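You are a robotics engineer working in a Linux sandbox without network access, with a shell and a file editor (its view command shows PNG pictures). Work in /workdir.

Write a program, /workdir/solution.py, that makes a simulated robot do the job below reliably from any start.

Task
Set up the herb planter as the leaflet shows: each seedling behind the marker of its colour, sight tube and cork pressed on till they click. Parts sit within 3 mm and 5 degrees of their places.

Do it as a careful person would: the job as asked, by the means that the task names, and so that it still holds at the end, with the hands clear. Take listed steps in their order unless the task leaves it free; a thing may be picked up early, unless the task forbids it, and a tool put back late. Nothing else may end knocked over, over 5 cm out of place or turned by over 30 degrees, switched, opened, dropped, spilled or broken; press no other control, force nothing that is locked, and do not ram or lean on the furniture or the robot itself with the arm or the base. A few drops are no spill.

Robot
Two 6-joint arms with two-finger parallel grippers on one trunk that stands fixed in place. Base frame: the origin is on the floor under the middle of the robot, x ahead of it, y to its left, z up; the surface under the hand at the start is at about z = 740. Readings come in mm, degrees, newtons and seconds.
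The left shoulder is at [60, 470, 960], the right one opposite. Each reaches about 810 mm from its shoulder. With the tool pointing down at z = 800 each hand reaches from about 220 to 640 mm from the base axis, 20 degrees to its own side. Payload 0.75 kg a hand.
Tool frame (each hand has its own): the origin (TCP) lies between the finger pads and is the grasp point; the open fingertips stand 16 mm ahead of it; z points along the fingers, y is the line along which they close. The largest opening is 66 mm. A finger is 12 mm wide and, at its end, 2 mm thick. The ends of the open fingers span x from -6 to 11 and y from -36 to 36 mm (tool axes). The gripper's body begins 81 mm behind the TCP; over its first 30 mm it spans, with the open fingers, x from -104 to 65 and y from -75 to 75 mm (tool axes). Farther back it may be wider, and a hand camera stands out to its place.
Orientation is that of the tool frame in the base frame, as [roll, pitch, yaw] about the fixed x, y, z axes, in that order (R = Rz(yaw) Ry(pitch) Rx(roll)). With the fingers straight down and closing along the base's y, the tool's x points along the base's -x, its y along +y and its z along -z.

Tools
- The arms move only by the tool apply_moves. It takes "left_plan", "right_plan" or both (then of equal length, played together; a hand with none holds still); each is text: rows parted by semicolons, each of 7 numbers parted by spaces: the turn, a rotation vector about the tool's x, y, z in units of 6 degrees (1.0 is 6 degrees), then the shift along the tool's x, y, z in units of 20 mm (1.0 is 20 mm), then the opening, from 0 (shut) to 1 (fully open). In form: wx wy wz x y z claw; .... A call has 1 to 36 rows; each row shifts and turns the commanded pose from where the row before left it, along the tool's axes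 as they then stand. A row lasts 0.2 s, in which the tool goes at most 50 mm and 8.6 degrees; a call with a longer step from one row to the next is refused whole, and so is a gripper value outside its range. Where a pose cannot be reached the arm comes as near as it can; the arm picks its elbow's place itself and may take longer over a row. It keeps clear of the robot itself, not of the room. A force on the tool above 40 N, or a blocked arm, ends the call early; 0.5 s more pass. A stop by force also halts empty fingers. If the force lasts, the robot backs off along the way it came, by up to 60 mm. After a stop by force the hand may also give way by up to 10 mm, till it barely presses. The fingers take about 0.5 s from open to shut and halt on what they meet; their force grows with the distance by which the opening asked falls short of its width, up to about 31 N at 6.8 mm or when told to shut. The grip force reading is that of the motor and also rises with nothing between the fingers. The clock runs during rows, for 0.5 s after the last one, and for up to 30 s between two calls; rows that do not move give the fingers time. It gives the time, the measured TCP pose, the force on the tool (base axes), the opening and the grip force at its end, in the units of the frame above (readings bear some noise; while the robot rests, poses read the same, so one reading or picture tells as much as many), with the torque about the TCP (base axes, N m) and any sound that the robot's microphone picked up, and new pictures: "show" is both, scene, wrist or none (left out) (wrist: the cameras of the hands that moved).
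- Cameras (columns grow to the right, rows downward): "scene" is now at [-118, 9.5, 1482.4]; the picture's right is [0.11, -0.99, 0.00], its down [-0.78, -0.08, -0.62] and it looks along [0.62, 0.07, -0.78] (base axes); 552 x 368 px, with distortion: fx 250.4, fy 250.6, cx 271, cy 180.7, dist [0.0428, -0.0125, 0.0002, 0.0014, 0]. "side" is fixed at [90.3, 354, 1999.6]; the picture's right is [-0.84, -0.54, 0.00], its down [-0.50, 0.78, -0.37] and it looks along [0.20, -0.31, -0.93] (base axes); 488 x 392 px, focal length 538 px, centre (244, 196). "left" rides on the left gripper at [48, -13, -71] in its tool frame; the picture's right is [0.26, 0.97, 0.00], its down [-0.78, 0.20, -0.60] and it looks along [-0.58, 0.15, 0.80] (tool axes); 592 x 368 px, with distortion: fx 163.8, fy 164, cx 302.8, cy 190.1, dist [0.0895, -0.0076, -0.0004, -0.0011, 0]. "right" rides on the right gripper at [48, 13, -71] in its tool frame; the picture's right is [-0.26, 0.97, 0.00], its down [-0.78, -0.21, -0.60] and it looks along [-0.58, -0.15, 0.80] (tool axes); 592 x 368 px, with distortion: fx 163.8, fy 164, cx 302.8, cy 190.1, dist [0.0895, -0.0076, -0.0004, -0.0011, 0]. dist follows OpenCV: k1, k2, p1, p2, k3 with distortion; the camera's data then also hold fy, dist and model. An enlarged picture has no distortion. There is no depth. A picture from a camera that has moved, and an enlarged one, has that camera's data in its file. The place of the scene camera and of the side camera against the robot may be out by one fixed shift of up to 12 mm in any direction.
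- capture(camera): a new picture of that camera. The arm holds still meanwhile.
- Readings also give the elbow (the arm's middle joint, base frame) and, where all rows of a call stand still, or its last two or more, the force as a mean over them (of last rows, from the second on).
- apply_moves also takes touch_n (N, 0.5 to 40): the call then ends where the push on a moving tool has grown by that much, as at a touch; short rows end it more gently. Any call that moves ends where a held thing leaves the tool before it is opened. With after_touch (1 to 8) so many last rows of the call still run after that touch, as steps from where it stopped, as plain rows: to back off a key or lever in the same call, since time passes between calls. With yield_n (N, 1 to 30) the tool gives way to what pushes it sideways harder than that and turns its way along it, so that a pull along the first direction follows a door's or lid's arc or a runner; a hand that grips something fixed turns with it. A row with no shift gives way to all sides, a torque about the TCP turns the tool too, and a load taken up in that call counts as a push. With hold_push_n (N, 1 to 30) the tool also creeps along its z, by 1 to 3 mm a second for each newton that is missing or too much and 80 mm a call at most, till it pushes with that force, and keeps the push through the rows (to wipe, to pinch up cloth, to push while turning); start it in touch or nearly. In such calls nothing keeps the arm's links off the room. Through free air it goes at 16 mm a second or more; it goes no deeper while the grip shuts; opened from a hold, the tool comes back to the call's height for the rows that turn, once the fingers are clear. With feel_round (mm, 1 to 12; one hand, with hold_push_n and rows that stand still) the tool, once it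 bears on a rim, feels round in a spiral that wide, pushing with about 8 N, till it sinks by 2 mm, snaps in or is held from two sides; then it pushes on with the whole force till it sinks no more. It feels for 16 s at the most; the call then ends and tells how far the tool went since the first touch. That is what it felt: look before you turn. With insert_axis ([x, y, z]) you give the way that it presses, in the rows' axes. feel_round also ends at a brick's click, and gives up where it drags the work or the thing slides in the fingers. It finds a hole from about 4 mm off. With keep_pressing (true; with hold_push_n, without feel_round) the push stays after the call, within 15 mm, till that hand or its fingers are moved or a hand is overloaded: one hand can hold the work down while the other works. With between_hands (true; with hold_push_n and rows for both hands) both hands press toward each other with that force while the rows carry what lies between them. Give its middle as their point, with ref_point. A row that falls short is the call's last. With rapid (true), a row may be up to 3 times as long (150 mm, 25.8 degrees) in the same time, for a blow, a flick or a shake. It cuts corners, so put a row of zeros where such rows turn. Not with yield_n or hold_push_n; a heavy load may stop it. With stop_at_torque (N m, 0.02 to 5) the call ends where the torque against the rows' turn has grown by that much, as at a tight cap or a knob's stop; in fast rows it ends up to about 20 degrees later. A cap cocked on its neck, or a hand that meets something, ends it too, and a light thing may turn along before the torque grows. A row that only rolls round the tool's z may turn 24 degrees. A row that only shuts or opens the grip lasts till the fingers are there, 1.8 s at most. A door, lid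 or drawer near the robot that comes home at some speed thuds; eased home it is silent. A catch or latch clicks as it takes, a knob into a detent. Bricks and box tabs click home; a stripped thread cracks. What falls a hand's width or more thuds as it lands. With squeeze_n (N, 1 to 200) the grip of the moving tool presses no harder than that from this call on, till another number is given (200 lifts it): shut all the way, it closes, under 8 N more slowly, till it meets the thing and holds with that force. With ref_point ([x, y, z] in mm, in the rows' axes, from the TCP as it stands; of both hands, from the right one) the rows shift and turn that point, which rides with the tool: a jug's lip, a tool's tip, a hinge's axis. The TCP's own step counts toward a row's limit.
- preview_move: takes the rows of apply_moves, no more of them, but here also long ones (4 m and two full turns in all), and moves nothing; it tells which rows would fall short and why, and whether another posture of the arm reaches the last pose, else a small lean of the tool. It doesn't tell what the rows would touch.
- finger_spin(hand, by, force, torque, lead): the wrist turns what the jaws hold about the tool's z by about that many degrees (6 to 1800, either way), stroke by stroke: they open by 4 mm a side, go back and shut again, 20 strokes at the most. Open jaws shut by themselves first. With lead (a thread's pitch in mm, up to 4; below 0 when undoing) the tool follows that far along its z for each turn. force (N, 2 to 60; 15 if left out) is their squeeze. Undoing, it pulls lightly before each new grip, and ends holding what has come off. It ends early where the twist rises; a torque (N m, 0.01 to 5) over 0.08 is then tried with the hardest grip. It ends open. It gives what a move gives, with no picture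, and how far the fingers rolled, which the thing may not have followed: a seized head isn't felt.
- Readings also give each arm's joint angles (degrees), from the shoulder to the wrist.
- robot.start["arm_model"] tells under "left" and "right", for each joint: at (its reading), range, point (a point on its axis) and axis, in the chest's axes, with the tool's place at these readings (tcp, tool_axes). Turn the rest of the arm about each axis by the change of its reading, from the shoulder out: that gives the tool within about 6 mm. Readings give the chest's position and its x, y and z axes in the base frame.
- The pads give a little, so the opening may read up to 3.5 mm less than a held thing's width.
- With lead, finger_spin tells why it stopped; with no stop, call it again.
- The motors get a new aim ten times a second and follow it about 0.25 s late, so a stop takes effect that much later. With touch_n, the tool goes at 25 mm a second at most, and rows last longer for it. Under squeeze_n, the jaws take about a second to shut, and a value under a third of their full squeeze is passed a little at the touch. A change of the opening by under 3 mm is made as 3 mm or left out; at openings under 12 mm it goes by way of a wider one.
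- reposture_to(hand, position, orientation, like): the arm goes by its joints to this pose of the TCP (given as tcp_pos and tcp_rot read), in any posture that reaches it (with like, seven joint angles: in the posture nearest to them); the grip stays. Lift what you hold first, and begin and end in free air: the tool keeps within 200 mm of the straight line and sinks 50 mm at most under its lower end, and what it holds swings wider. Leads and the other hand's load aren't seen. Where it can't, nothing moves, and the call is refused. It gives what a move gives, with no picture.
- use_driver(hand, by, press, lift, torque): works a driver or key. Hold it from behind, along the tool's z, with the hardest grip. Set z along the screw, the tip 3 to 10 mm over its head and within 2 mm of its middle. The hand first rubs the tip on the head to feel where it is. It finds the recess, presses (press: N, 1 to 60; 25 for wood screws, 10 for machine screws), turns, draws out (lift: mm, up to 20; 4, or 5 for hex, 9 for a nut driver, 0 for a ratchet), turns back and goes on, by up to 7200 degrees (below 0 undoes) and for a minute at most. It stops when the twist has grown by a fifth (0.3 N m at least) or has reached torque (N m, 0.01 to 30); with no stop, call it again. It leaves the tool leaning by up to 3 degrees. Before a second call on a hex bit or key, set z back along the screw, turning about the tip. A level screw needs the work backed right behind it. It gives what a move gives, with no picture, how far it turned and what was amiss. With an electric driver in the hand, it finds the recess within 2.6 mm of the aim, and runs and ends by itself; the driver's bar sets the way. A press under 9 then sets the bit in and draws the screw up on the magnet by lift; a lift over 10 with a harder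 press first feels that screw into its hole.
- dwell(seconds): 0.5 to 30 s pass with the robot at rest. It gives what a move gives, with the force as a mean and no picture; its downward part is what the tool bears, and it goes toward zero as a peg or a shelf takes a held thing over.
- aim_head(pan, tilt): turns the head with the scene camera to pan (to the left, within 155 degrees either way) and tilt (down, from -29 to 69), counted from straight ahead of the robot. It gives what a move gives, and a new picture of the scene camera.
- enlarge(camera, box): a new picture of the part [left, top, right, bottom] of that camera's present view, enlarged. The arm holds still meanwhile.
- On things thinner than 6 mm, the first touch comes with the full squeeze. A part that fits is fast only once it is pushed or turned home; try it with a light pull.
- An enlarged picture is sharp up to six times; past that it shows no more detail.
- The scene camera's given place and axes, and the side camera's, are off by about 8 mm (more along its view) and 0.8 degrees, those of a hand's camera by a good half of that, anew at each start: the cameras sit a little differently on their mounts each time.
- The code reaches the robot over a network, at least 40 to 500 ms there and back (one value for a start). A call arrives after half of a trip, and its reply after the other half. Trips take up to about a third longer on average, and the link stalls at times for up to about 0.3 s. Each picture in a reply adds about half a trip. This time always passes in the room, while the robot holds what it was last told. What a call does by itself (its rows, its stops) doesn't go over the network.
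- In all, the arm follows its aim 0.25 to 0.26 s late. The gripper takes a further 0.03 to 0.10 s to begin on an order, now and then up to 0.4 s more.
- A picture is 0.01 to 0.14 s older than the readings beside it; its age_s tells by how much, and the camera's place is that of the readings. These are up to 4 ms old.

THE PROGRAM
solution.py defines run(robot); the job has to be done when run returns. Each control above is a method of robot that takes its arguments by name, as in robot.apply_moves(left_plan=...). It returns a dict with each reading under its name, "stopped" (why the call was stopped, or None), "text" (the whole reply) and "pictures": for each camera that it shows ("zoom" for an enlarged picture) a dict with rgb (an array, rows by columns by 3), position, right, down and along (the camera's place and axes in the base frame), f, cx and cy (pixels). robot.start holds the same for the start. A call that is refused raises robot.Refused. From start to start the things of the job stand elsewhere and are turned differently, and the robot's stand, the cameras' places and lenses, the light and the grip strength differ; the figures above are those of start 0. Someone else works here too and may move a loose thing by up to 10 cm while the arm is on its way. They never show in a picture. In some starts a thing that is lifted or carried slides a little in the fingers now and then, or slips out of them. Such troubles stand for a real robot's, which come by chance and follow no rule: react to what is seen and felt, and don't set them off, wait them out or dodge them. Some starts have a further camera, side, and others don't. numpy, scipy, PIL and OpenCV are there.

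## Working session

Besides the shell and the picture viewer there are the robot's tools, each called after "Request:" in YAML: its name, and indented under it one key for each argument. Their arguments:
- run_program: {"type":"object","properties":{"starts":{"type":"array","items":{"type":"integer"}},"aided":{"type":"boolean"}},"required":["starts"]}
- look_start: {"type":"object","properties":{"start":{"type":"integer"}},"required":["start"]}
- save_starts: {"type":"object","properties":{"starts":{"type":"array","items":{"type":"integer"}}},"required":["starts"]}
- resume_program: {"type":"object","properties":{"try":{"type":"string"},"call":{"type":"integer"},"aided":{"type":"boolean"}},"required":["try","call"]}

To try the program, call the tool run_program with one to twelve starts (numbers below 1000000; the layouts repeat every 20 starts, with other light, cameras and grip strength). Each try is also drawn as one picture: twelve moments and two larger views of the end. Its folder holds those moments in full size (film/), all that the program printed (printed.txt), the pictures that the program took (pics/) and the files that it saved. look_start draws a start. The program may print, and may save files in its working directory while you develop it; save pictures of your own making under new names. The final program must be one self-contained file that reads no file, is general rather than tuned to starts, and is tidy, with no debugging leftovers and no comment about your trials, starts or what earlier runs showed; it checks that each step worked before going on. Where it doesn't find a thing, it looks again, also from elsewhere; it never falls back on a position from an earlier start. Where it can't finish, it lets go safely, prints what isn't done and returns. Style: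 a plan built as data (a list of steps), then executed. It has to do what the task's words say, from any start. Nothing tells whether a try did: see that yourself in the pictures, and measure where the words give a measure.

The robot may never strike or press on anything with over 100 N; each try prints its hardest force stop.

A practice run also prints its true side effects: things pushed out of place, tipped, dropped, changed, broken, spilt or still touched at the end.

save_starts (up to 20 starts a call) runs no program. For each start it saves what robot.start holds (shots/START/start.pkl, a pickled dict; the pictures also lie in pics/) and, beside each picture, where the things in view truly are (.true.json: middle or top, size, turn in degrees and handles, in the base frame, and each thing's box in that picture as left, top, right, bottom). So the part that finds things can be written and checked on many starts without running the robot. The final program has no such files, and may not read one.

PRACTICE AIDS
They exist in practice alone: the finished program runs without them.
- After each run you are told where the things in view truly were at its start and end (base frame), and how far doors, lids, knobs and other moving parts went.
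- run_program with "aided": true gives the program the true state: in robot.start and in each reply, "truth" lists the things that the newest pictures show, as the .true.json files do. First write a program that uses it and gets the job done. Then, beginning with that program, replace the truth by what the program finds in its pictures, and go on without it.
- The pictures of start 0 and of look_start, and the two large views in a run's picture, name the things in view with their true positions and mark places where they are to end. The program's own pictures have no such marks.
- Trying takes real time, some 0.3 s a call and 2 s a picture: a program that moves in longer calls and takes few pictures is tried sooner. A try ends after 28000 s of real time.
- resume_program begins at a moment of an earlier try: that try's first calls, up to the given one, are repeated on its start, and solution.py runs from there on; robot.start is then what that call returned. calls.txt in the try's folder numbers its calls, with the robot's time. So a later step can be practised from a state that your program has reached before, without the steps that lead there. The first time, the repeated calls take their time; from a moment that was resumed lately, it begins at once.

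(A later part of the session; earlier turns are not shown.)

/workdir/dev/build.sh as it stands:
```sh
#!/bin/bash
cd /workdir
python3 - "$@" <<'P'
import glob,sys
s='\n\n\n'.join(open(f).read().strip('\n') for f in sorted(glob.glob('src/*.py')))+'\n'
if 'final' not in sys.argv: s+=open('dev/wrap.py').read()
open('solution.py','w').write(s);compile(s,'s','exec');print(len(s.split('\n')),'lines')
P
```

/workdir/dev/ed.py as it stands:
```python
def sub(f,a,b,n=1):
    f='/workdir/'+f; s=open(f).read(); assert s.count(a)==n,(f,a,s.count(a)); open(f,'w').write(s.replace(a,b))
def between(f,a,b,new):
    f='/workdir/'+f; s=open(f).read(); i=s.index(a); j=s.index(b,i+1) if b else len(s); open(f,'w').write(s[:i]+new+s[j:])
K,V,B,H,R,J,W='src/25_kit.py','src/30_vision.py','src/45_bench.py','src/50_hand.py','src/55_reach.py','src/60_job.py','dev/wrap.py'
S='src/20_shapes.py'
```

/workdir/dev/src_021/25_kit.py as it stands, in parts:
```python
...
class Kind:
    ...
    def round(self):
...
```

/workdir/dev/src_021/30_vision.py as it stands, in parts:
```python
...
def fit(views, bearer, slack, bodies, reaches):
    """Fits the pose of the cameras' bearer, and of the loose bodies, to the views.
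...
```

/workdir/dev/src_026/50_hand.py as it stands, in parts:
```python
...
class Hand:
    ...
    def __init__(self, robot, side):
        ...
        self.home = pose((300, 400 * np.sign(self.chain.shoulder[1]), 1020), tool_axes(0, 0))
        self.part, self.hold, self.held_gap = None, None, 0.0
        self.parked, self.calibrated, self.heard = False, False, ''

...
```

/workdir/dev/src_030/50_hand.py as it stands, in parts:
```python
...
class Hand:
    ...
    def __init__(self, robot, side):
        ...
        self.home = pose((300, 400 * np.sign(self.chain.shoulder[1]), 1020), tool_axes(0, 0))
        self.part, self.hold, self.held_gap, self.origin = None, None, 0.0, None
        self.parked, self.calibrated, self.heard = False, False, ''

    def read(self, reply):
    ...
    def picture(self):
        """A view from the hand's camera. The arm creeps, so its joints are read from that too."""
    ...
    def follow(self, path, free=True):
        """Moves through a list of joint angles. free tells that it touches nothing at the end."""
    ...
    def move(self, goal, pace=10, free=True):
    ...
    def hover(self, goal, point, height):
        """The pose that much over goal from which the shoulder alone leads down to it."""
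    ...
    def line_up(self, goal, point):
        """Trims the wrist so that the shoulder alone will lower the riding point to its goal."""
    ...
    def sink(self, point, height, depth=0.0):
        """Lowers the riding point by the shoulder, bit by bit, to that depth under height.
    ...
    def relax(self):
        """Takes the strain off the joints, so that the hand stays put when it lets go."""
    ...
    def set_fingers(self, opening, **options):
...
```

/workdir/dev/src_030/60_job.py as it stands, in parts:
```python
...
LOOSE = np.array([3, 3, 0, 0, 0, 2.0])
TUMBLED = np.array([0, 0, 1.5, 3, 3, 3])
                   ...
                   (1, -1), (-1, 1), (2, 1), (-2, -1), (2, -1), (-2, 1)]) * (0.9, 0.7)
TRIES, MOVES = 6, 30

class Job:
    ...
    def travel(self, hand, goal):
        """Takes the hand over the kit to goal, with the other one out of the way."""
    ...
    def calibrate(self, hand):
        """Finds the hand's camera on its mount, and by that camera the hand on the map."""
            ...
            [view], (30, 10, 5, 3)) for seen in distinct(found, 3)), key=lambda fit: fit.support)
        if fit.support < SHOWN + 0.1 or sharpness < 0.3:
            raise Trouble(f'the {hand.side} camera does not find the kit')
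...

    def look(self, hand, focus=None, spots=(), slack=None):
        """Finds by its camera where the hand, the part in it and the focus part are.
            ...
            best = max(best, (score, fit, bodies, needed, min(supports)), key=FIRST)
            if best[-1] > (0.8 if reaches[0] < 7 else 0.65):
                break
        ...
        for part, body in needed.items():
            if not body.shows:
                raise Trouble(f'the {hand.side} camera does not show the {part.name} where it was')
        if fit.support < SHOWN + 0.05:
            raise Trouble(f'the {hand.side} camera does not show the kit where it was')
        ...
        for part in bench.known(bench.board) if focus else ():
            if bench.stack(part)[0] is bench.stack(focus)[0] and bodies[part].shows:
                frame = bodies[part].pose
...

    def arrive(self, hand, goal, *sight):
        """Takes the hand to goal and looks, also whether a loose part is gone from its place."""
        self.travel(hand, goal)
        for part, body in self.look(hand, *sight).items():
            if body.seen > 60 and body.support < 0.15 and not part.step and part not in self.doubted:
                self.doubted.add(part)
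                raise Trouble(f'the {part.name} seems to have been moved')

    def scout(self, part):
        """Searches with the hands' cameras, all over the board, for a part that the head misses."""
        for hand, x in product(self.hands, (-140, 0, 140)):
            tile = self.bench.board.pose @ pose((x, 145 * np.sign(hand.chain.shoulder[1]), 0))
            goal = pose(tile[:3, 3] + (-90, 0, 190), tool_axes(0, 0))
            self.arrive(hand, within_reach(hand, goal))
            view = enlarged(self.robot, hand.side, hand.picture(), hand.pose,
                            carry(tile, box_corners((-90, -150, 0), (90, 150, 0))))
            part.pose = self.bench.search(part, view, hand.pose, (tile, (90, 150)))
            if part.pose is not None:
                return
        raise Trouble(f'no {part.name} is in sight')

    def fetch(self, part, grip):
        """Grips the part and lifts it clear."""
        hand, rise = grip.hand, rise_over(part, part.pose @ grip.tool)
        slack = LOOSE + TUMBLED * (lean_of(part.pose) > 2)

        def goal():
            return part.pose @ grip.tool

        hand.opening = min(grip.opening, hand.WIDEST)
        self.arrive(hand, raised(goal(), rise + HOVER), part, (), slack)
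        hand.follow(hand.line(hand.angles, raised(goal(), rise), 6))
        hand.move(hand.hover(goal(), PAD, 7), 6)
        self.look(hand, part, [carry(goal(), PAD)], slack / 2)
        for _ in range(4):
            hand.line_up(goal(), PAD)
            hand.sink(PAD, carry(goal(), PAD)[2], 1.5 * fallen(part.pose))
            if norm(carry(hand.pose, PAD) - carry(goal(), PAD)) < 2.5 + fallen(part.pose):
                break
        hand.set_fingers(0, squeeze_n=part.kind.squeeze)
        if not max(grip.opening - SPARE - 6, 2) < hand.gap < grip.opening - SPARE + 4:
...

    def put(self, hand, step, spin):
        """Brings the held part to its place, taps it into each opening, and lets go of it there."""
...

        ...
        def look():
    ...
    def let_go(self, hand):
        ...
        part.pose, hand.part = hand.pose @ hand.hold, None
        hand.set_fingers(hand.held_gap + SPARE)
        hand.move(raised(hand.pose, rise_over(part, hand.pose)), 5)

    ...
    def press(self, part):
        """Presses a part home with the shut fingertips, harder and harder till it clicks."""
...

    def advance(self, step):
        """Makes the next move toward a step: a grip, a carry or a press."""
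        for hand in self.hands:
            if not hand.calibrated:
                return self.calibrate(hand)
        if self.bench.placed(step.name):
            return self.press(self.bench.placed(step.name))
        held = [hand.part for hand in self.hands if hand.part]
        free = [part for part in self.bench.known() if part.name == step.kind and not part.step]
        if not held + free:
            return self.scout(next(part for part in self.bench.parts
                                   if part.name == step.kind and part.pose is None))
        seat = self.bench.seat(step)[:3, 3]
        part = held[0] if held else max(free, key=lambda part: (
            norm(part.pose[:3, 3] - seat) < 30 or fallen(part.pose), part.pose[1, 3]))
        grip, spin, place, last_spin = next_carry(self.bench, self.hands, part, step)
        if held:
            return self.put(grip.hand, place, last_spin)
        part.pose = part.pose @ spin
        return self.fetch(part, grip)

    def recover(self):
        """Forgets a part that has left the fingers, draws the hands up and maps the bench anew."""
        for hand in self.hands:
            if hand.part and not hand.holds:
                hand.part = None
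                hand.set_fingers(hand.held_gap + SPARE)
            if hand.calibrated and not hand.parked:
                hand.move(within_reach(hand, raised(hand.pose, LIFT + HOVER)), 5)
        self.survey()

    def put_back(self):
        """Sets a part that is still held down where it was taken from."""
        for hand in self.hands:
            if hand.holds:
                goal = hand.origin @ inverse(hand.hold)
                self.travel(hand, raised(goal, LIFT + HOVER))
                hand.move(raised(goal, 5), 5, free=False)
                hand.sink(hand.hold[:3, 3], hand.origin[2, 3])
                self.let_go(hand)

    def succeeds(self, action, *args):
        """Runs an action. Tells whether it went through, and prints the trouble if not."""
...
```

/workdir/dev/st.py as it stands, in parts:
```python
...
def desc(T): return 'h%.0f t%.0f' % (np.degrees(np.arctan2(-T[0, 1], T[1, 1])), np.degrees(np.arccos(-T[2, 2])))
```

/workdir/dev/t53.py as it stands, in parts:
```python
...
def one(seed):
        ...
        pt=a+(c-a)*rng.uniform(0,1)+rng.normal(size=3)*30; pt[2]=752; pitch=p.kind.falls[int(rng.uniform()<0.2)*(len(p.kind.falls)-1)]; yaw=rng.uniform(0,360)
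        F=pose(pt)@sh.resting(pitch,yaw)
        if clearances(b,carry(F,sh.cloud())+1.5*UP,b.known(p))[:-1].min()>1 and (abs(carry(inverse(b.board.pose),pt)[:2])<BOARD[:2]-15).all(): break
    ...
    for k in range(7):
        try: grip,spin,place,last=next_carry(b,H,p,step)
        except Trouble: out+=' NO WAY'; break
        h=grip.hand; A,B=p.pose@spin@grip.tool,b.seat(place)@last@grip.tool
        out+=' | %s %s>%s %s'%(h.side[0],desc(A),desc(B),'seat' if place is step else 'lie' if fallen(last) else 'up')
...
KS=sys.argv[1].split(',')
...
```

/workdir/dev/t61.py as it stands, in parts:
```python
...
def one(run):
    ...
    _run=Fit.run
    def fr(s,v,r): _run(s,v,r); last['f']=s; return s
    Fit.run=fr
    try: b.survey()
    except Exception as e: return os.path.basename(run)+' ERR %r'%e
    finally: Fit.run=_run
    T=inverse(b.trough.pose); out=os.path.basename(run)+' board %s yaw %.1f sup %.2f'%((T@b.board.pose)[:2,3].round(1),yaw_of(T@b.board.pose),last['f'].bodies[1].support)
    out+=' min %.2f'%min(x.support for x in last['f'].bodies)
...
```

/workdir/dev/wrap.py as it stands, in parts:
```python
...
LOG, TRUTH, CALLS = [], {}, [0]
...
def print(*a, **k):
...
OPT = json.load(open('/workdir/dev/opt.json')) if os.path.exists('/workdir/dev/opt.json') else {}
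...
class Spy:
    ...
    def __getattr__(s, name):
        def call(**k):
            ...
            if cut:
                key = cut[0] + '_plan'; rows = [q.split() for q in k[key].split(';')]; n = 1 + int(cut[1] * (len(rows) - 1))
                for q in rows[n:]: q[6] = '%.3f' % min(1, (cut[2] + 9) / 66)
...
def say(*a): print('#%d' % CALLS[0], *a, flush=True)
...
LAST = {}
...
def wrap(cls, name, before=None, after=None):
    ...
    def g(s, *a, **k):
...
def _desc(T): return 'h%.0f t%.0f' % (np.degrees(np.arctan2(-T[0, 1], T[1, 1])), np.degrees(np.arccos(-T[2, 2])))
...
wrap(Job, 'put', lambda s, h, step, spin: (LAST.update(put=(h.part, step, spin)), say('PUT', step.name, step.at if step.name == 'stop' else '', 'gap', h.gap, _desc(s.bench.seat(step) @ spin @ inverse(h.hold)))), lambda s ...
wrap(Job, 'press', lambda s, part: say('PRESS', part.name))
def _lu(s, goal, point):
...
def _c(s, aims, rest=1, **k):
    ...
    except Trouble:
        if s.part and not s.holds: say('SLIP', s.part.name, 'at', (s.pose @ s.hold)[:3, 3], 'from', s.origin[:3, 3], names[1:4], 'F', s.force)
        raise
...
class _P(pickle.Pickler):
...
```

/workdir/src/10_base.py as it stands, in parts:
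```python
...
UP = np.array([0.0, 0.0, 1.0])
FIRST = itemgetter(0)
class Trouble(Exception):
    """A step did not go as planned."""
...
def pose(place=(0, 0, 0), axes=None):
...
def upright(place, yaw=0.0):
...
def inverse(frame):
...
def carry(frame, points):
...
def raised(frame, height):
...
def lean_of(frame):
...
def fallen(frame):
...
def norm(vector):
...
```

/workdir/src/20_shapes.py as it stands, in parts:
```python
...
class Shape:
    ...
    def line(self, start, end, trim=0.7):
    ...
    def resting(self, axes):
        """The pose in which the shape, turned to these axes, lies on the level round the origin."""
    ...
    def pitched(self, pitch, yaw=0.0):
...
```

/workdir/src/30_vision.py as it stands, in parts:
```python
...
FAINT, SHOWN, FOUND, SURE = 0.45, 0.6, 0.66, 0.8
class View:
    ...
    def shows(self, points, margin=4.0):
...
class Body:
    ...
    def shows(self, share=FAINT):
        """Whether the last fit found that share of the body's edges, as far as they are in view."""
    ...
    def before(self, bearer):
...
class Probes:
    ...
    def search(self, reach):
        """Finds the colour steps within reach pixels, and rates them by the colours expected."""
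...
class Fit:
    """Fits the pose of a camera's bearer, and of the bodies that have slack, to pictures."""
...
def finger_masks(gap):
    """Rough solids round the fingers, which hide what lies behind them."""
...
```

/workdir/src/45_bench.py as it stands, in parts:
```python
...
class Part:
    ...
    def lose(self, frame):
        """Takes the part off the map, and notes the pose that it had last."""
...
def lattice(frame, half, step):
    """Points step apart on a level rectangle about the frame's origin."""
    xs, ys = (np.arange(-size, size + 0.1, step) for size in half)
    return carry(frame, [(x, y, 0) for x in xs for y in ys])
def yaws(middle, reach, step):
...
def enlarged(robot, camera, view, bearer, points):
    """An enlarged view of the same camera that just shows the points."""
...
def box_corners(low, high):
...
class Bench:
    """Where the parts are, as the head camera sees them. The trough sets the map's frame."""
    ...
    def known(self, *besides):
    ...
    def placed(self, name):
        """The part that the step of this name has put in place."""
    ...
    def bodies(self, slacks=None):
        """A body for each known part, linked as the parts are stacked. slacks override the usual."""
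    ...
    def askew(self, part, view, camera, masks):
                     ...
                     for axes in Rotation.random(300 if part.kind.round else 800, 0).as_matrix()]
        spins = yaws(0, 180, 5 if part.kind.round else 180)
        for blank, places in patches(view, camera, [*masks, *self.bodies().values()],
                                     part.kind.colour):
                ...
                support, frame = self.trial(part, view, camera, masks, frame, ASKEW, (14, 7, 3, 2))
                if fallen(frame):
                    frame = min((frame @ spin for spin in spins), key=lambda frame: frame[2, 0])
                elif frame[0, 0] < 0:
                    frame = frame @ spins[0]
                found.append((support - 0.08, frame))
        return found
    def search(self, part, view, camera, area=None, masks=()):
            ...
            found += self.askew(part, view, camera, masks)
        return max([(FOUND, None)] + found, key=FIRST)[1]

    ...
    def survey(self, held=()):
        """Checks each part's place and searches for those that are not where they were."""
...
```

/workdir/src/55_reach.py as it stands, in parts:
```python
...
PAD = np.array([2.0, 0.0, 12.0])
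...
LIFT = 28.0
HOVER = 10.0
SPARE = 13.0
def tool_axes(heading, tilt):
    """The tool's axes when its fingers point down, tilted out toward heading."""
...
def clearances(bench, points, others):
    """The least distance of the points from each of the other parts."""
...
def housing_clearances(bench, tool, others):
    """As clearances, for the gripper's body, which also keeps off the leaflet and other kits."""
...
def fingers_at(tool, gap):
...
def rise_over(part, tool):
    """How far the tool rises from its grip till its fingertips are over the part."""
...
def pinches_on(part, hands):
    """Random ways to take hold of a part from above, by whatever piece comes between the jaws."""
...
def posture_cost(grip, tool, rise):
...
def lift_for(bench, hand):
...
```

```bash
cd /workdir/dev && cat > e2.py <<'E'
from ed import *
sub(B,'''        spins = yaws(0, 180, 5 if part.kind.round else 180)
''','''        spins = yaws(0, 180 * bool(part.kind.falls), 5 if part.kind.round else 180)
''')
sub(B,'''                if fallen(frame):
                    frame = min((frame @ spin for spin in spins), key=lambda frame: frame[2, 0])
                elif frame[0, 0] < 0:
                    frame = frame @ spins[0]
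                found.append((support - 0.08, frame))''','''                way = -UP if fallen(frame) else (1, 0, 0)
                spin = max(spins, key=lambda spin: (frame @ spin)[:3, 0] @ way)
                found.append((support - 0.08, frame @ spin))''')
sub(H,"self.part, self.hold, self.held_gap, self.origin = None, None, 0.0, None","self.part, self.hold, self.held_gap = None, None, 0.0")
sub(J,"fit.support < SHOWN + 0.1 or","fit.support < FOUND or")
sub(J,"            if not body.shows:","            if not body.shows():")
sub(J,"if fit.support < SHOWN + 0.05:","if fit.support < SHOWN:")
sub(J,"and bodies[part].shows:","and bodies[part].shows():")
sub(J,"if best[-1] > (0.8 if reaches[0] < 7 else 0.65):","if best[-1] > (SURE if reaches[0] < 7 else FOUND):")
sub(J,"TRIES, MOVES = 6, 30","TRIES, MOVES = 9, 40")
between(J,"    def arrive(","    def put(",'''    def arrive(self, hand, goal, *sight):
        """Takes the hand to goal and looks, also whether a loose part is gone from its place."""
        self.travel(hand, goal)
        for part, body in self.look(hand, *sight).items():
            if body.seen > 60 and body.support < 0.15 and not part.step and not body.rides \\
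                    and norm(body.before(hand.pose @ hand.mount)[:3, 3]) > 120 \\
                    and part not in self.doubted:
                self.doubted.add(part)
                raise Trouble(f'the {part.name} seems to have been moved')

    def scout(self, part):
        """Searches with the hands' cameras for a part that the head misses, from where it was."""
        board = self.bench.board.pose
        last = (board if part.last is None else part.last)[:3, 3]
        tiles = sorted(lattice(board, (150, 240), (150, 160)), key=lambda tile: norm(tile - last))
        for x, y, _ in (last, *tiles):
            tile, hand = pose((x, y, board[2, 3])), self.hands[int(y < 0)]
            hand.opening = hand.WIDEST
            self.arrive(hand, within_reach(hand, tile @ pose((-20, 0, 160), tool_axes(0, 10))))
            view = enlarged(self.robot, hand.side, hand.picture(), hand.pose,
                            carry(tile, box_corners((-90, -110, 0), (90, 110, 0))))
            part.pose = self.bench.search(part, view, hand.pose, (tile, (90, 110)),
                                          [finger_masks(hand.gap)])
            if part.pose is not None:
                return
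        raise Trouble(f'no {part.name} is in sight')

    def grasp(self, part, grip, squeeze):
        """Lowers the open fingers round the part and shuts them."""
        hand, rise = grip.hand, rise_over(part, part.pose @ grip.tool)
        tumbled = lean_of(part.pose) > 2
        slack = LOOSE + TUMBLED * tumbled

        def goal():
            return part.pose @ grip.tool

        hand.opening = grip.opening
        self.arrive(hand, raised(goal(), rise + HOVER), part, (), slack)
        hand.follow(hand.line(hand.angles, raised(goal(), rise), 6))
        hand.move(hand.hover(goal(), PAD, 7), 6)
        self.look(hand, part, [carry(goal(), PAD)], slack / 2)
        for _ in range(4):
            hand.line_up(goal(), PAD)
            hand.sink(PAD, carry(goal(), PAD)[2] + 2 * tumbled, 3 * tumbled)
            if norm(carry(hand.pose, PAD) - carry(goal(), PAD)) < 2.5 + 1.5 * tumbled:
                break
        if tumbled:
            hand.relax()
        hand.set_fingers(0, squeeze_n=squeeze)

    def fetch(self, part, grip):
        """Grips the part and lifts it clear, with a wiggle where it binds in a socket."""
        hand = grip.hand
        self.grasp(part, grip, part.kind.squeeze)
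        if not max(grip.width - 6, 2) < hand.gap < grip.width + 4:
            hand.set_fingers(grip.opening)
            raise Trouble(f'the grip on the {part.name} has missed')
        hand.part, hand.hold, hand.held_gap = part, inverse(hand.pose) @ part.pose, hand.gap
        hand.heard = ''
        part.lose(part.pose)
        self.look(hand, spots=[carry(hand.pose, PAD)])
        rise = lift_for(self.bench, hand)
        hand.move(raised(part.last, 2) @ inverse(hand.hold), 5, free=False)
        for yaw in (0, 2, -2, 4, -4):
            goal = raised(part.last @ upright((0, 0, 0), yaw), rise)
            hand.move(goal @ inverse(hand.hold), 5, free=False)
            if (hand.pose @ hand.hold)[2, 3] > goal[2, 3] - 13:
                return
        self.let_go(hand)
        raise Trouble(f'the {part.name} is stuck')

    def dislodge(self, part):
        """Pinches a part that lies awkwardly, lets it down in the open and looks how it lies."""
        grip, frame = way_out(self.bench, self.hands, part)
        hand = grip.hand
        self.grasp(part, grip, 10)
        hand.part, hand.hold, hand.held_gap = part, inverse(grip.tool), min(hand.gap, 5)
        part.lose(part.pose)
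        hand.move(raised(hand.pose, LIFT), 5, free=False)
        self.travel(hand, raised(frame @ grip.tool, LIFT))
        hand.move(frame @ grip.tool, 5, free=False)
        self.let_go(hand)
        part.lose(part.pose)
        self.survey()

''')
sub(J,"hand.set_fingers(hand.held_gap + SPARE)\n        hand.move(raised(hand.pose, rise_over","hand.set_fingers(hand.gap + SPARE)\n        hand.move(raised(hand.pose, rise_over")
between(J,"    def advance(","    def succeeds(",'''    def advance(self, step):
        """Makes the next move toward a step: a search, a grip, a carry or a press."""
        held = [hand.part for hand in self.hands if hand.part]
        for hand in self.hands:
            if not hand.calibrated:
                return self.calibrate(hand)
        for part in self.bench.parts:
            if part.pose is None and not held:
                return self.scout(part)
        if self.bench.placed(step.name):
            return self.press(self.bench.placed(step.name))
        seat = self.bench.seat(step)[:3, 3]
        free = [part for part in self.bench.known() if part.name == step.kind and not part.step]
        part = held[0] if held else max(free, key=lambda part: (
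            norm(part.pose[:3, 3] - seat) < 30 or lean_of(part.pose) > 5, part.pose[1, 3]))
        route = next_carry(self.bench, self.hands, part, step)
        if not route and (held or lean_of(part.pose) < 5):
            raise Trouble(f'no hand can bring the {part.name} to its place')
        if not route:
            return self.dislodge(part)
        grip, spin, place, last_spin = route
        if held:
            return self.put(grip.hand, place, last_spin)
        part.pose = part.pose @ spin
        return self.fetch(part, grip)

    def recover(self):
        """Opens the fingers that have lost their hold, draws the hands up and maps the bench anew."""
        for hand in self.hands:
            if hand.part and not hand.holds:
                hand.part.lose(hand.pose @ hand.hold)
                hand.part = None
            if not hand.part and hand.opening == 0:
                hand.set_fingers(hand.gap + SPARE)
            if hand.calibrated and not hand.parked:
                hand.move(within_reach(hand, raised(hand.pose, LIFT + HOVER)), 5)
        self.survey()

    def put_back(self):
        """Sets a part that is still held down where it was taken from."""
        for hand in self.hands:
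            if hand.holds:
                goal = hand.part.last @ inverse(hand.hold)
                self.travel(hand, raised(goal, LIFT + HOVER))
                hand.move(raised(goal, 5), 5, free=False)
                hand.sink(hand.hold[:3, 3], hand.part.last[2, 3])
                self.let_go(hand)

''')
sub(B,'''    xs, ys = (np.arange(-size, size + 0.1, step) for size in half)''','''    xs, ys = (np.arange(-size, size + 0.1, pitch) for size, pitch in np.broadcast(half, step))''')
# harness
sub(W,"'from', s.origin[:3, 3]","'from', s.part.last[:3, 3]")
sub(W,"n = 1 + int(cut[1] * (len(rows) - 1))","n = 1 + int(cut[1] * min(len(rows) - 1, OPT.get('rows', 99)))")
sub(W,"wrap(Job, 'press',","""def _mapped(p): return '%s %s lean %.0f toward %.0f roll %.0f' % (p.name, carry(p.pose, p.kind.shape.middle), lean_of(p.pose), np.degrees(np.arctan2(p.pose[1, 2], p.pose[0, 2])), np.degrees(np.arcsin(p.pose[2, 1])))
wrap(Job, 'scout', lambda s, p: say('SCOUT', p.name), lambda s, p: p.pose is not None and say('SCOUTED', _mapped(p), 'trough', s.bench.trough.pose[:3, 3]))
wrap(Job, 'dislodge', lambda s, p: say('DISLODGE', _mapped(p)))
wrap(Job, 'grasp', lambda s, p, g, q: lean_of(p.pose) > 2 and say('   GRASP', g.hand.side, _desc(p.pose @ g.tool), 'pad', carry(g.tool, PAD), 'width %.1f' % g.width))
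_tr = Bench.trial
def _t2(s, part, view, camera, masks, frame, slack, reaches):
    tag, LAST['tag'] = LAST.get('tag'), None
    r = _tr(s, part, view, camera, masks, frame, slack, reaches); LAST['tag'] = tag; LAST.setdefault('trials', []).append((round(r[0], 2), round(lean_of(r[1])))); return r
Bench.trial = _t2
_se = Bench.search
SEARCH = []
def _s2(s, part, view, camera, area=None, masks=()):
    LAST['trials'] = []
    if area:
        f = io.BytesIO(); _P(f).dump(dict(bench=s, part=part, view=view, camera=camera, area=area, masks=masks, call=CALLS[0], truth=TRUTH.get('now'))); SEARCH.append(f.getvalue()); pickle.dump(SEARCH, open('search.pkl', 'wb'))
    r = _se(s, part, view, camera, area, masks)
    if CALLS[0] > 7: say('   search', part.name, sorted(LAST['trials'])[::-1][:4])
    return r
Bench.search = _s2
wrap(Job, 'press',""")
E
python3 e2.py && ./build.sh && sed -i 's/def fr(s,v,r): _run(s,v,r); last/def fr(s,v,r): _run(s,v,r); last/' t61.py && cat >> t61.py <<'E'
E
python3 - <<'E'
import re
s=open('/workdir/dev/t61.py').read()
s=s.replace("    Fit.run=fr\n","    Fit.run=fr\n    sups=[];_ar=Bench.at_rest\n    def ar(s,part,*a): r=_ar(s,part,*a); sups.append((round(max(x[0] for x in r),2),part.name)); return r\n    Bench.at_rest=ar\n").replace("finally: Fit.run=_run","finally: Fit.run=_run; Bench.at_rest=_ar").replace("    cnt={}\n","    out+=' %s cam %s'%(' '.join('%s %s'%x for x in sorted(sups)[:2]),b.fix[:3,3].round())\n")
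open('/workdir/dev/t61.py','w').write(s)
E
OMP_NUM_THREADS=1 python3 t61.py '0[23][347890]*' | cut -c1-150
```

```text
2256 lines
020_start3 ERR AssertionError(('scene', '/workdir/runs/020_start3/pics/077_zoom.png'))
023_start0 board [-80.7  -0.2] yaw -0.1 sup 0.97 min 0.92 0.86 board 0.92 pot cam [ 7. -4. -7.] 24s
023_start10 board [-80.8  -0.1] yaw -0.1 sup 0.91 min 0.91 0.79 board 0.93 cork cam [11. 13. -9.] 24s
023_start14 board [-80.5  -0. ] yaw -0.0 sup 0.98 min 0.95 0.87 board 0.92 tube cam [-6.  3.  5.] 26s
023_start6 board [-80.9  -0.1] yaw -0.1 sup 0.92 min 0.92 0.76 board 0.95 cork cam [ 5. -2. -1.] 27s
023_start8 board [-80.6  -0. ] yaw -0.1 sup 0.98 min 0.92 0.88 board 0.92 chives marker cam [-4. -5.  1.] 23s
024_start11 board [-80.9  -0.2] yaw -0.1 sup 0.94 min 0.93 0.81 board 0.93 parsley marker cam [ 13.   4. -15.] 23s
024_start3 board [-80.3  -0.1] yaw -0.0 sup 0.88 min 0.88 0.81 board 0.95 basil marker cam [ 0. -0.  4.] 29s
024_start6 board [-80.9  -0.2] yaw -0.1 sup 0.91 min 0.91 0.76 board 0.92 cork cam [ 5. -3. -0.] 28s
024_start8 board [-80.6  -0.1] yaw -0.1 sup 0.97 min 0.89 0.87 board 0.89 chives marker cam [-5. -3.  1.] 26s
027_start106 board [-80.7  -0. ] yaw -0.2 sup 0.87 min 0.87 0.75 board 0.9 cork cam [-9.  4.  7.] 26s
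027_start108 board [-80.7  -0. ] yaw -0.1 sup 0.97 min 0.92 0.87 board 0.9 cork cam [-4. -6. -1.] 29s
027_start110 board [-80.9  -0.1] yaw -0.1 sup 0.87 min 0.87 0.8 board 0.94 tube cam [ 12. -10. -11.] 27s
027_start114 board [-80.6  -0.1] yaw -0.0 sup 0.98 min 0.95 0.9 board 0.93 parsley marker cam [13. -1. -9.] 23s
028_start123 board [-80.8  -0.1] yaw -0.1 sup 0.97 min 0.89 0.87 board 0.89 cork cam [ 5. -2. -8.] 23s
028_start126 board [-80.9  -0.1] yaw -0.1 sup 0.91 min 0.91 0.79 board 0.94 cork cam [16. 15. -8.] 27s
028_start128 board [-80.6   0.1] yaw -0.1 sup 0.96 min 0.95 0.87 board 0.94 basil marker cam [-0. -5.  8.] 27s
028_start130 board [-80.9  -0.2] yaw -0.1 sup 0.93 min 0.93 0.8 board 0.92 cork cam [  8.  -1. -10.] 24s
028_start131 board [-80.8   0. ] yaw -0.2 sup 0.94 min 0.94 0.82 board 0.94 cork cam [-3. -6.  6.] 24s
028_start134 board [-80.7  -0.2] yaw -0.0 sup 0.96 min 0.92 0.87 board 0.92 tube cam [ 5. -0.  0.] 23s
029_start140 board [-81.1  -0.2] yaw -0.1 sup 0.96 min 0.95 0.84 board 0.93 tube cam [ 13.  -2. -18.] 23s
029_start141 board [-80.9  -0.3] yaw -0.1 sup 0.94 min 0.94 0.85 board 0.95 basil marker cam [ 4. -6. -0.] 22s
029_start142 board [-80.7  -0.2] yaw -0.1 sup 0.95 min 0.87 0.82 board 0.84 basil marker cam [ -4. -10.  -1.] 23s
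029_start143 board [-80.7  -0.1] yaw -0.1 sup 0.97 min 0.94 0.89 board 0.92 basil marker cam [ 6. -0. -5.] 22s
029_start144 board [-80.9  -0.1] yaw -0.1 sup 0.96 min 0.93 0.84 board 0.94 tube cam [-10.   3.   8.] 23s
029_start145 board [-80.7  -0.3] yaw -0.1 sup 0.96 min 0.95 0.85 board 0.93 tube cam [-11.   0.  10.] 21s
029_start147 board [-80.9  -0.2] yaw -0.1 sup 0.95 min 0.94 0.82 board 0.94 cork cam [-3.  0.  7.] 22s
029_start149 board [-80.7   0. ] yaw -0.1 sup 0.98 min 0.94 0.89 board 0.94 tube cam [-0.  4. -6.] 21s
029_start152 board [-80.9  -0.1] yaw -0.1 sup 0.90 min 0.89 0.78 board 0.87 basil marker cam [ 7. -4. -3.] 23s
029_start156 board [-80.9  -0.1] yaw -0.1 sup 0.99 min 0.90 0.88 board 0.9 parsley marker cam [-0. -6. -2.] 24s
029_start158 board [-80.8  -0.1] yaw -0.1 sup 0.96 min 0.85 0.82 board 0.88 cork cam [ 4. -2.  6.] 24s
029_start159 board [-80.9  -0.2] yaw -0.1 sup 0.94 min 0.89 0.82 board 0.89 tube cam [0. 9. 9.] 24s
030_start160 board [-80.7  -0.2] yaw -0.1 sup 0.97 min 0.95 0.88 board 0.96 cork cam [ 2.  1. -1.] 24s
030_start161 board [-80.9  -0.2] yaw -0.1 sup 0.96 min 0.96 0.85 board 0.96 cork cam [-0. 16.  0.] 21s
030_start163 board [-80.6  -0.1] yaw -0.0 sup 0.96 min 0.92 0.86 board 0.9 tube cam [7. 5. 0.] 21s
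030_start166 board [-80.8  -0.1] yaw -0.1 sup 0.91 min 0.91 0.77 board 0.96 deck cam [-1.  5.  1.] 21s
030_start168 board [-80.9  -0. ] yaw -0.1 sup 0.97 min 0.88 0.85 board 0.86 chives marker cam [ 2. -3. -8.] 22s
030_start170 board [-80.8  -0.1] yaw -0.1 sup 0.91 min 0.91 0.79 board 0.93 cork cam [ 4. 13. -7.] 23s
030_start171 board [-80.7  -0. ] yaw -0.1 sup 0.94 min 0.94 0.85 board 0.96 chives seedling cam [ 7. -8. -3.] 23s
030_start174 board [-81.1  -0.1] yaw -0.1 sup 0.97 min 0.92 0.87 board 0.91 tube cam [ 9.  1. -9.] 21s
```

```bash
cd /workdir/dev && python3 - <<'E'
from ed import *
sub(B,"return max([(FOUND, None)] + found, key=FIRST)[1]","return max([(FOUND if part.kind.holds else SHOWN, None)] + found, key=FIRST)[1]")
s=open('t53.py').read()
s=s.replace("sh.resting(pitch,yaw)","sh.pitched(pitch,yaw)").replace("""        try: grip,spin,place,last=next_carry(b,H,p,step)
        except Trouble: out+=' NO WAY'; break
""","""        r=next_carry(b,H,p,step)
        if not r:
            try: g,F=way_out(b,H,p)
            except Trouble: out+=' NO WAY'; break
            out+=' | PINCH %s %s w%.0f c%.1f to %s'%(g.hand.side[0],desc(p.pose@g.tool),g.width,g.cost,carry(inverse(b.board.pose),F[:3,3])[:2].round()); p.pose=raised(F,-3); continue
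        grip,spin,place,last=r
""")
open('t53.py','w').write(s)
E
export OMP_NUM_THREADS=1; (python3 t30.py > /tmp/t30_new.txt; grep -c . /tmp/t30_new.txt; cut -c1-75 /tmp/t30_new.txt | grep "shift\|stop\|deck\|marker") ; python3 t53.py marker 0 14
```

```text
121
shift (0, -100)
   deck -> deck  right h-0 t15 h-0 t15 489 567 [ 55.  41.  84. -16.  48.  6
   basil marker -> basil marker  right h-0 t15 h-0 t15 449 564 [21. 31. 96.
   chives marker -> chives marker  right h-0 t10 h-0 t10 339 525 [ 28.  15.
   parsley marker -> parsley marker  right h-0 t10 h-0 t10 401 479 [ 24.  2
shift (0, -50)
   deck -> deck  right h-0 t10 h-0 t10 484 566 [ 52.  39.  85. -10.  49.  5
   cork -> stop [-45. -20.   0.] left h-35 t20 h-55 t20 448 564 [39. 34. 96
   basil marker -> basil marker  right h-0 t25 h-0 t25 437 583 [ 29.  31.  
   chives marker -> chives marker  right h-0 t10 h-0 t10 365 561 [ 35.  18.
   parsley marker -> parsley marker  right h-0 t10 h-0 t10 424 511 [ 30.  2
shift (0, 0)
   deck -> deck  left h-0 t25 h-0 t25 504 572 [ 61.  44.  79. -30.  48.  79
   cork -> stop [-45. -20.   0.] left h-45 t15 h-55 t15 437 540 [ 33.  32. 
   basil marker -> basil marker  right h10 t35 h10 t35 426 590 [ 34.  31. 1
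   chives marker -> chives marker  right h-0 t20 h-0 t20 369 577 [ 45.  20.
   parsley marker -> parsley marker  right h-0 t10 h-0 t10 450 546 [35. 31.
shift (50, -50)
   deck -> deck  left h-0 t25 h-0 t25 503 581 [ 54.  44.  79. -29.  45.  72
   cork -> stop [-45. -20.   0.] left h-25 t25 h-55 t25 472 574 [ 37.  38. 
   basil marker -> basil marker  right h-0 t35 h-0 t35 452 591 [ 28.  35.  
   chives marker -> chives marker  right h-0 t20 h-0 t20 376 570 [ 34.  21.
   parsley marker -> parsley marker  right h-0 t15 h-0 t15 451 534 [ 28.  3
shift (50, 0)
   deck -> deck  left h-0 t20 h-0 t20 475 561 [ 49.  39.  88. -23.  42.  64
   cork -> stop [-45. -20.   0.] left h-35 t20 h-55 t20 461 551 [30. 36. 93
   basil marker -> stop [-44.6   0.   28. ] right h-0 t30 h-0 t30 491 585 [
   basil marker -> basil marker  left h-0 t35 h-0 t35 583 527 [ 55.  59.  4
   chives marker -> chives marker  right h-0 t30 h-0 t30 380 585 [ 43.  24.
   parsley marker -> parsley marker  right h-0 t20 h-0 t20 461 555 [ 34.  3
shift (50, 50)
   deck -> deck  left h-0 t25 h-0 t25 490 569 [ 53.  42.  84. -30.  43.  73
   cork -> stop [-45. -20.   0.] left h-25 t15 h-55 t15 454 530 [26. 34. 95
   basil marker -> stop [-44.6 -70.   28. ] right h-0 t30 h-0 t30 519 569 [
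   basil marker -> basil marker  left h-5 t40 h-5 t40 581 471 [ 56.  60.  4
   chives marker -> chives marker  right h5 t45 h5 t45 377 589 [ 52.  28. 1
   parsley marker -> parsley marker  right h-0 t25 h-0 t25 478 580 [ 41.  3
shift (100, 50)
   deck -> deck  left h-0 t20 h-0 t20 476 572 [ 40.  39.  88. -20.  39.  54
   cork -> stop [-45. -20.   0.] left h-25 t20 h-55 t20 482 546 [24. 39. 86
   basil marker -> stop [-44.6 -70.   28. ] right h-0 t40 h-0 t40 535 580 [
   basil marker -> basil marker  left h-10 t45 h-10 t45 591 488 [ 53.  65. 
   chives marker -> chives marker  right h15 t50 h15 t50 385 589 [  44.   3
   parsley marker -> parsley marker  right h-0 t40 h-0 t40 479 580 [ 40.  4
0 (50, 50) chives marker at [  -0. -147.] pitch 90 yaw 218: NO WAY 9s
1 (50, -50) chives marker at [   2. -112.] pitch 90 yaw 118: | r h-61 t35>h180 t55 seat 1s
2 (50, 50) basil marker at [ 10. 113.] pitch 90 yaw 251: NO WAY 10s
3 (50, 50) basil marker at [151. -52.] pitch 90 yaw 196: NO WAY 9s
4 (50, 50) parsley marker at [-11. -31.] pitch 90 yaw 63: | r h64 t25>h60 t25 lie | l h-120 t5>h-30 t5 lie | l h-30 t35>h180 t55 seat 36s
5 (50, 0) parsley marker at [-15. -95.] pitch 90 yaw 254: | r h75 t35>h180 t55 seat 1s
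6 (50, -50) chives marker at [ -91. -139.] pitch 90 yaw 244: | r h65 t25>h180 t65 seat 8s
7 (100, 50) chives marker at [  7. -55.] pitch 90 yaw 91: NO WAY 9s
8 (50, 50) basil marker at [-5. 56.] pitch 90 yaw 157: | l h-22 t35>h180 t55 seat 3s
9 (0, 0) parsley marker at [ -18. -147.] pitch 90 yaw 309: | r h-50 t15>h150 t15 lie | r h-30 t35>h180 t55 seat 16s
10 (50, 50) parsley marker at [   5. -137.] pitch 90 yaw 50: NO WAY 9s
11 (0, -100) basil marker at [-3. 40.] pitch 90 yaw 268: NO WAY 10s
12 (50, 0) basil marker at [-5. -9.] pitch 90 yaw 316: NO WAY 9s
13 (100, 50) parsley marker at [  17. -163.] pitch 90 yaw 133: NO WAY 7s
```

```bash
cd /workdir/dev && cat > t65.py <<'E'
src=open('t53.py').read().split("    p.pose=F; out=")[0]+"    p.pose=F; return b,H,p,step\n"
exec(src); KS=['marker']
for seed in (0,2,3,7):
    b,H,p,step=one(seed)
    G=list(pinches_on(p,H));P=np.array([posture_cost(g,p.pose@g.tool,LIFT) for g in G]);C=np.array([crowding_cost(b,p,g,p.pose@g.tool,1) for g in G])
    fg=np.array([clearances(b,fingers_at(raised(p.pose@g.tool,1),g.opening),b.known(p))[:2] for g in G]); hg=np.array([housing_clearances(b,p.pose@g.tool,b.known(p)).min() for g in G])
    print(len(G),(P<3).sum(),np.isfinite(C).sum(),'trough ok',(fg[:,0]>0.8).sum(),'board ok',(fg[:,1]>0.8).sum(),'housing ok',(hg>5).sum(),np.sort(P+C+[g.cost for g in G])[:5])
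    att=raised(p.kind.shape.resting(p.pose[:3,:3]),3);print(len(list(stops(b,p,[att],margin=29))))
E
python3 t65.py
```

```text
1284 412 1 trough ok 754 board ok 2 housing ok 670 [inf inf inf inf inf]
12
1338 529 0 trough ok 267 board ok 0 housing ok 242 [inf inf inf inf inf]
12
1313 0 0 trough ok 309 board ok 45 housing ok 4 [inf inf inf inf inf]
12
1287 58 0 trough ok 248 board ok 5 housing ok 226 [inf inf inf inf inf]
12
```

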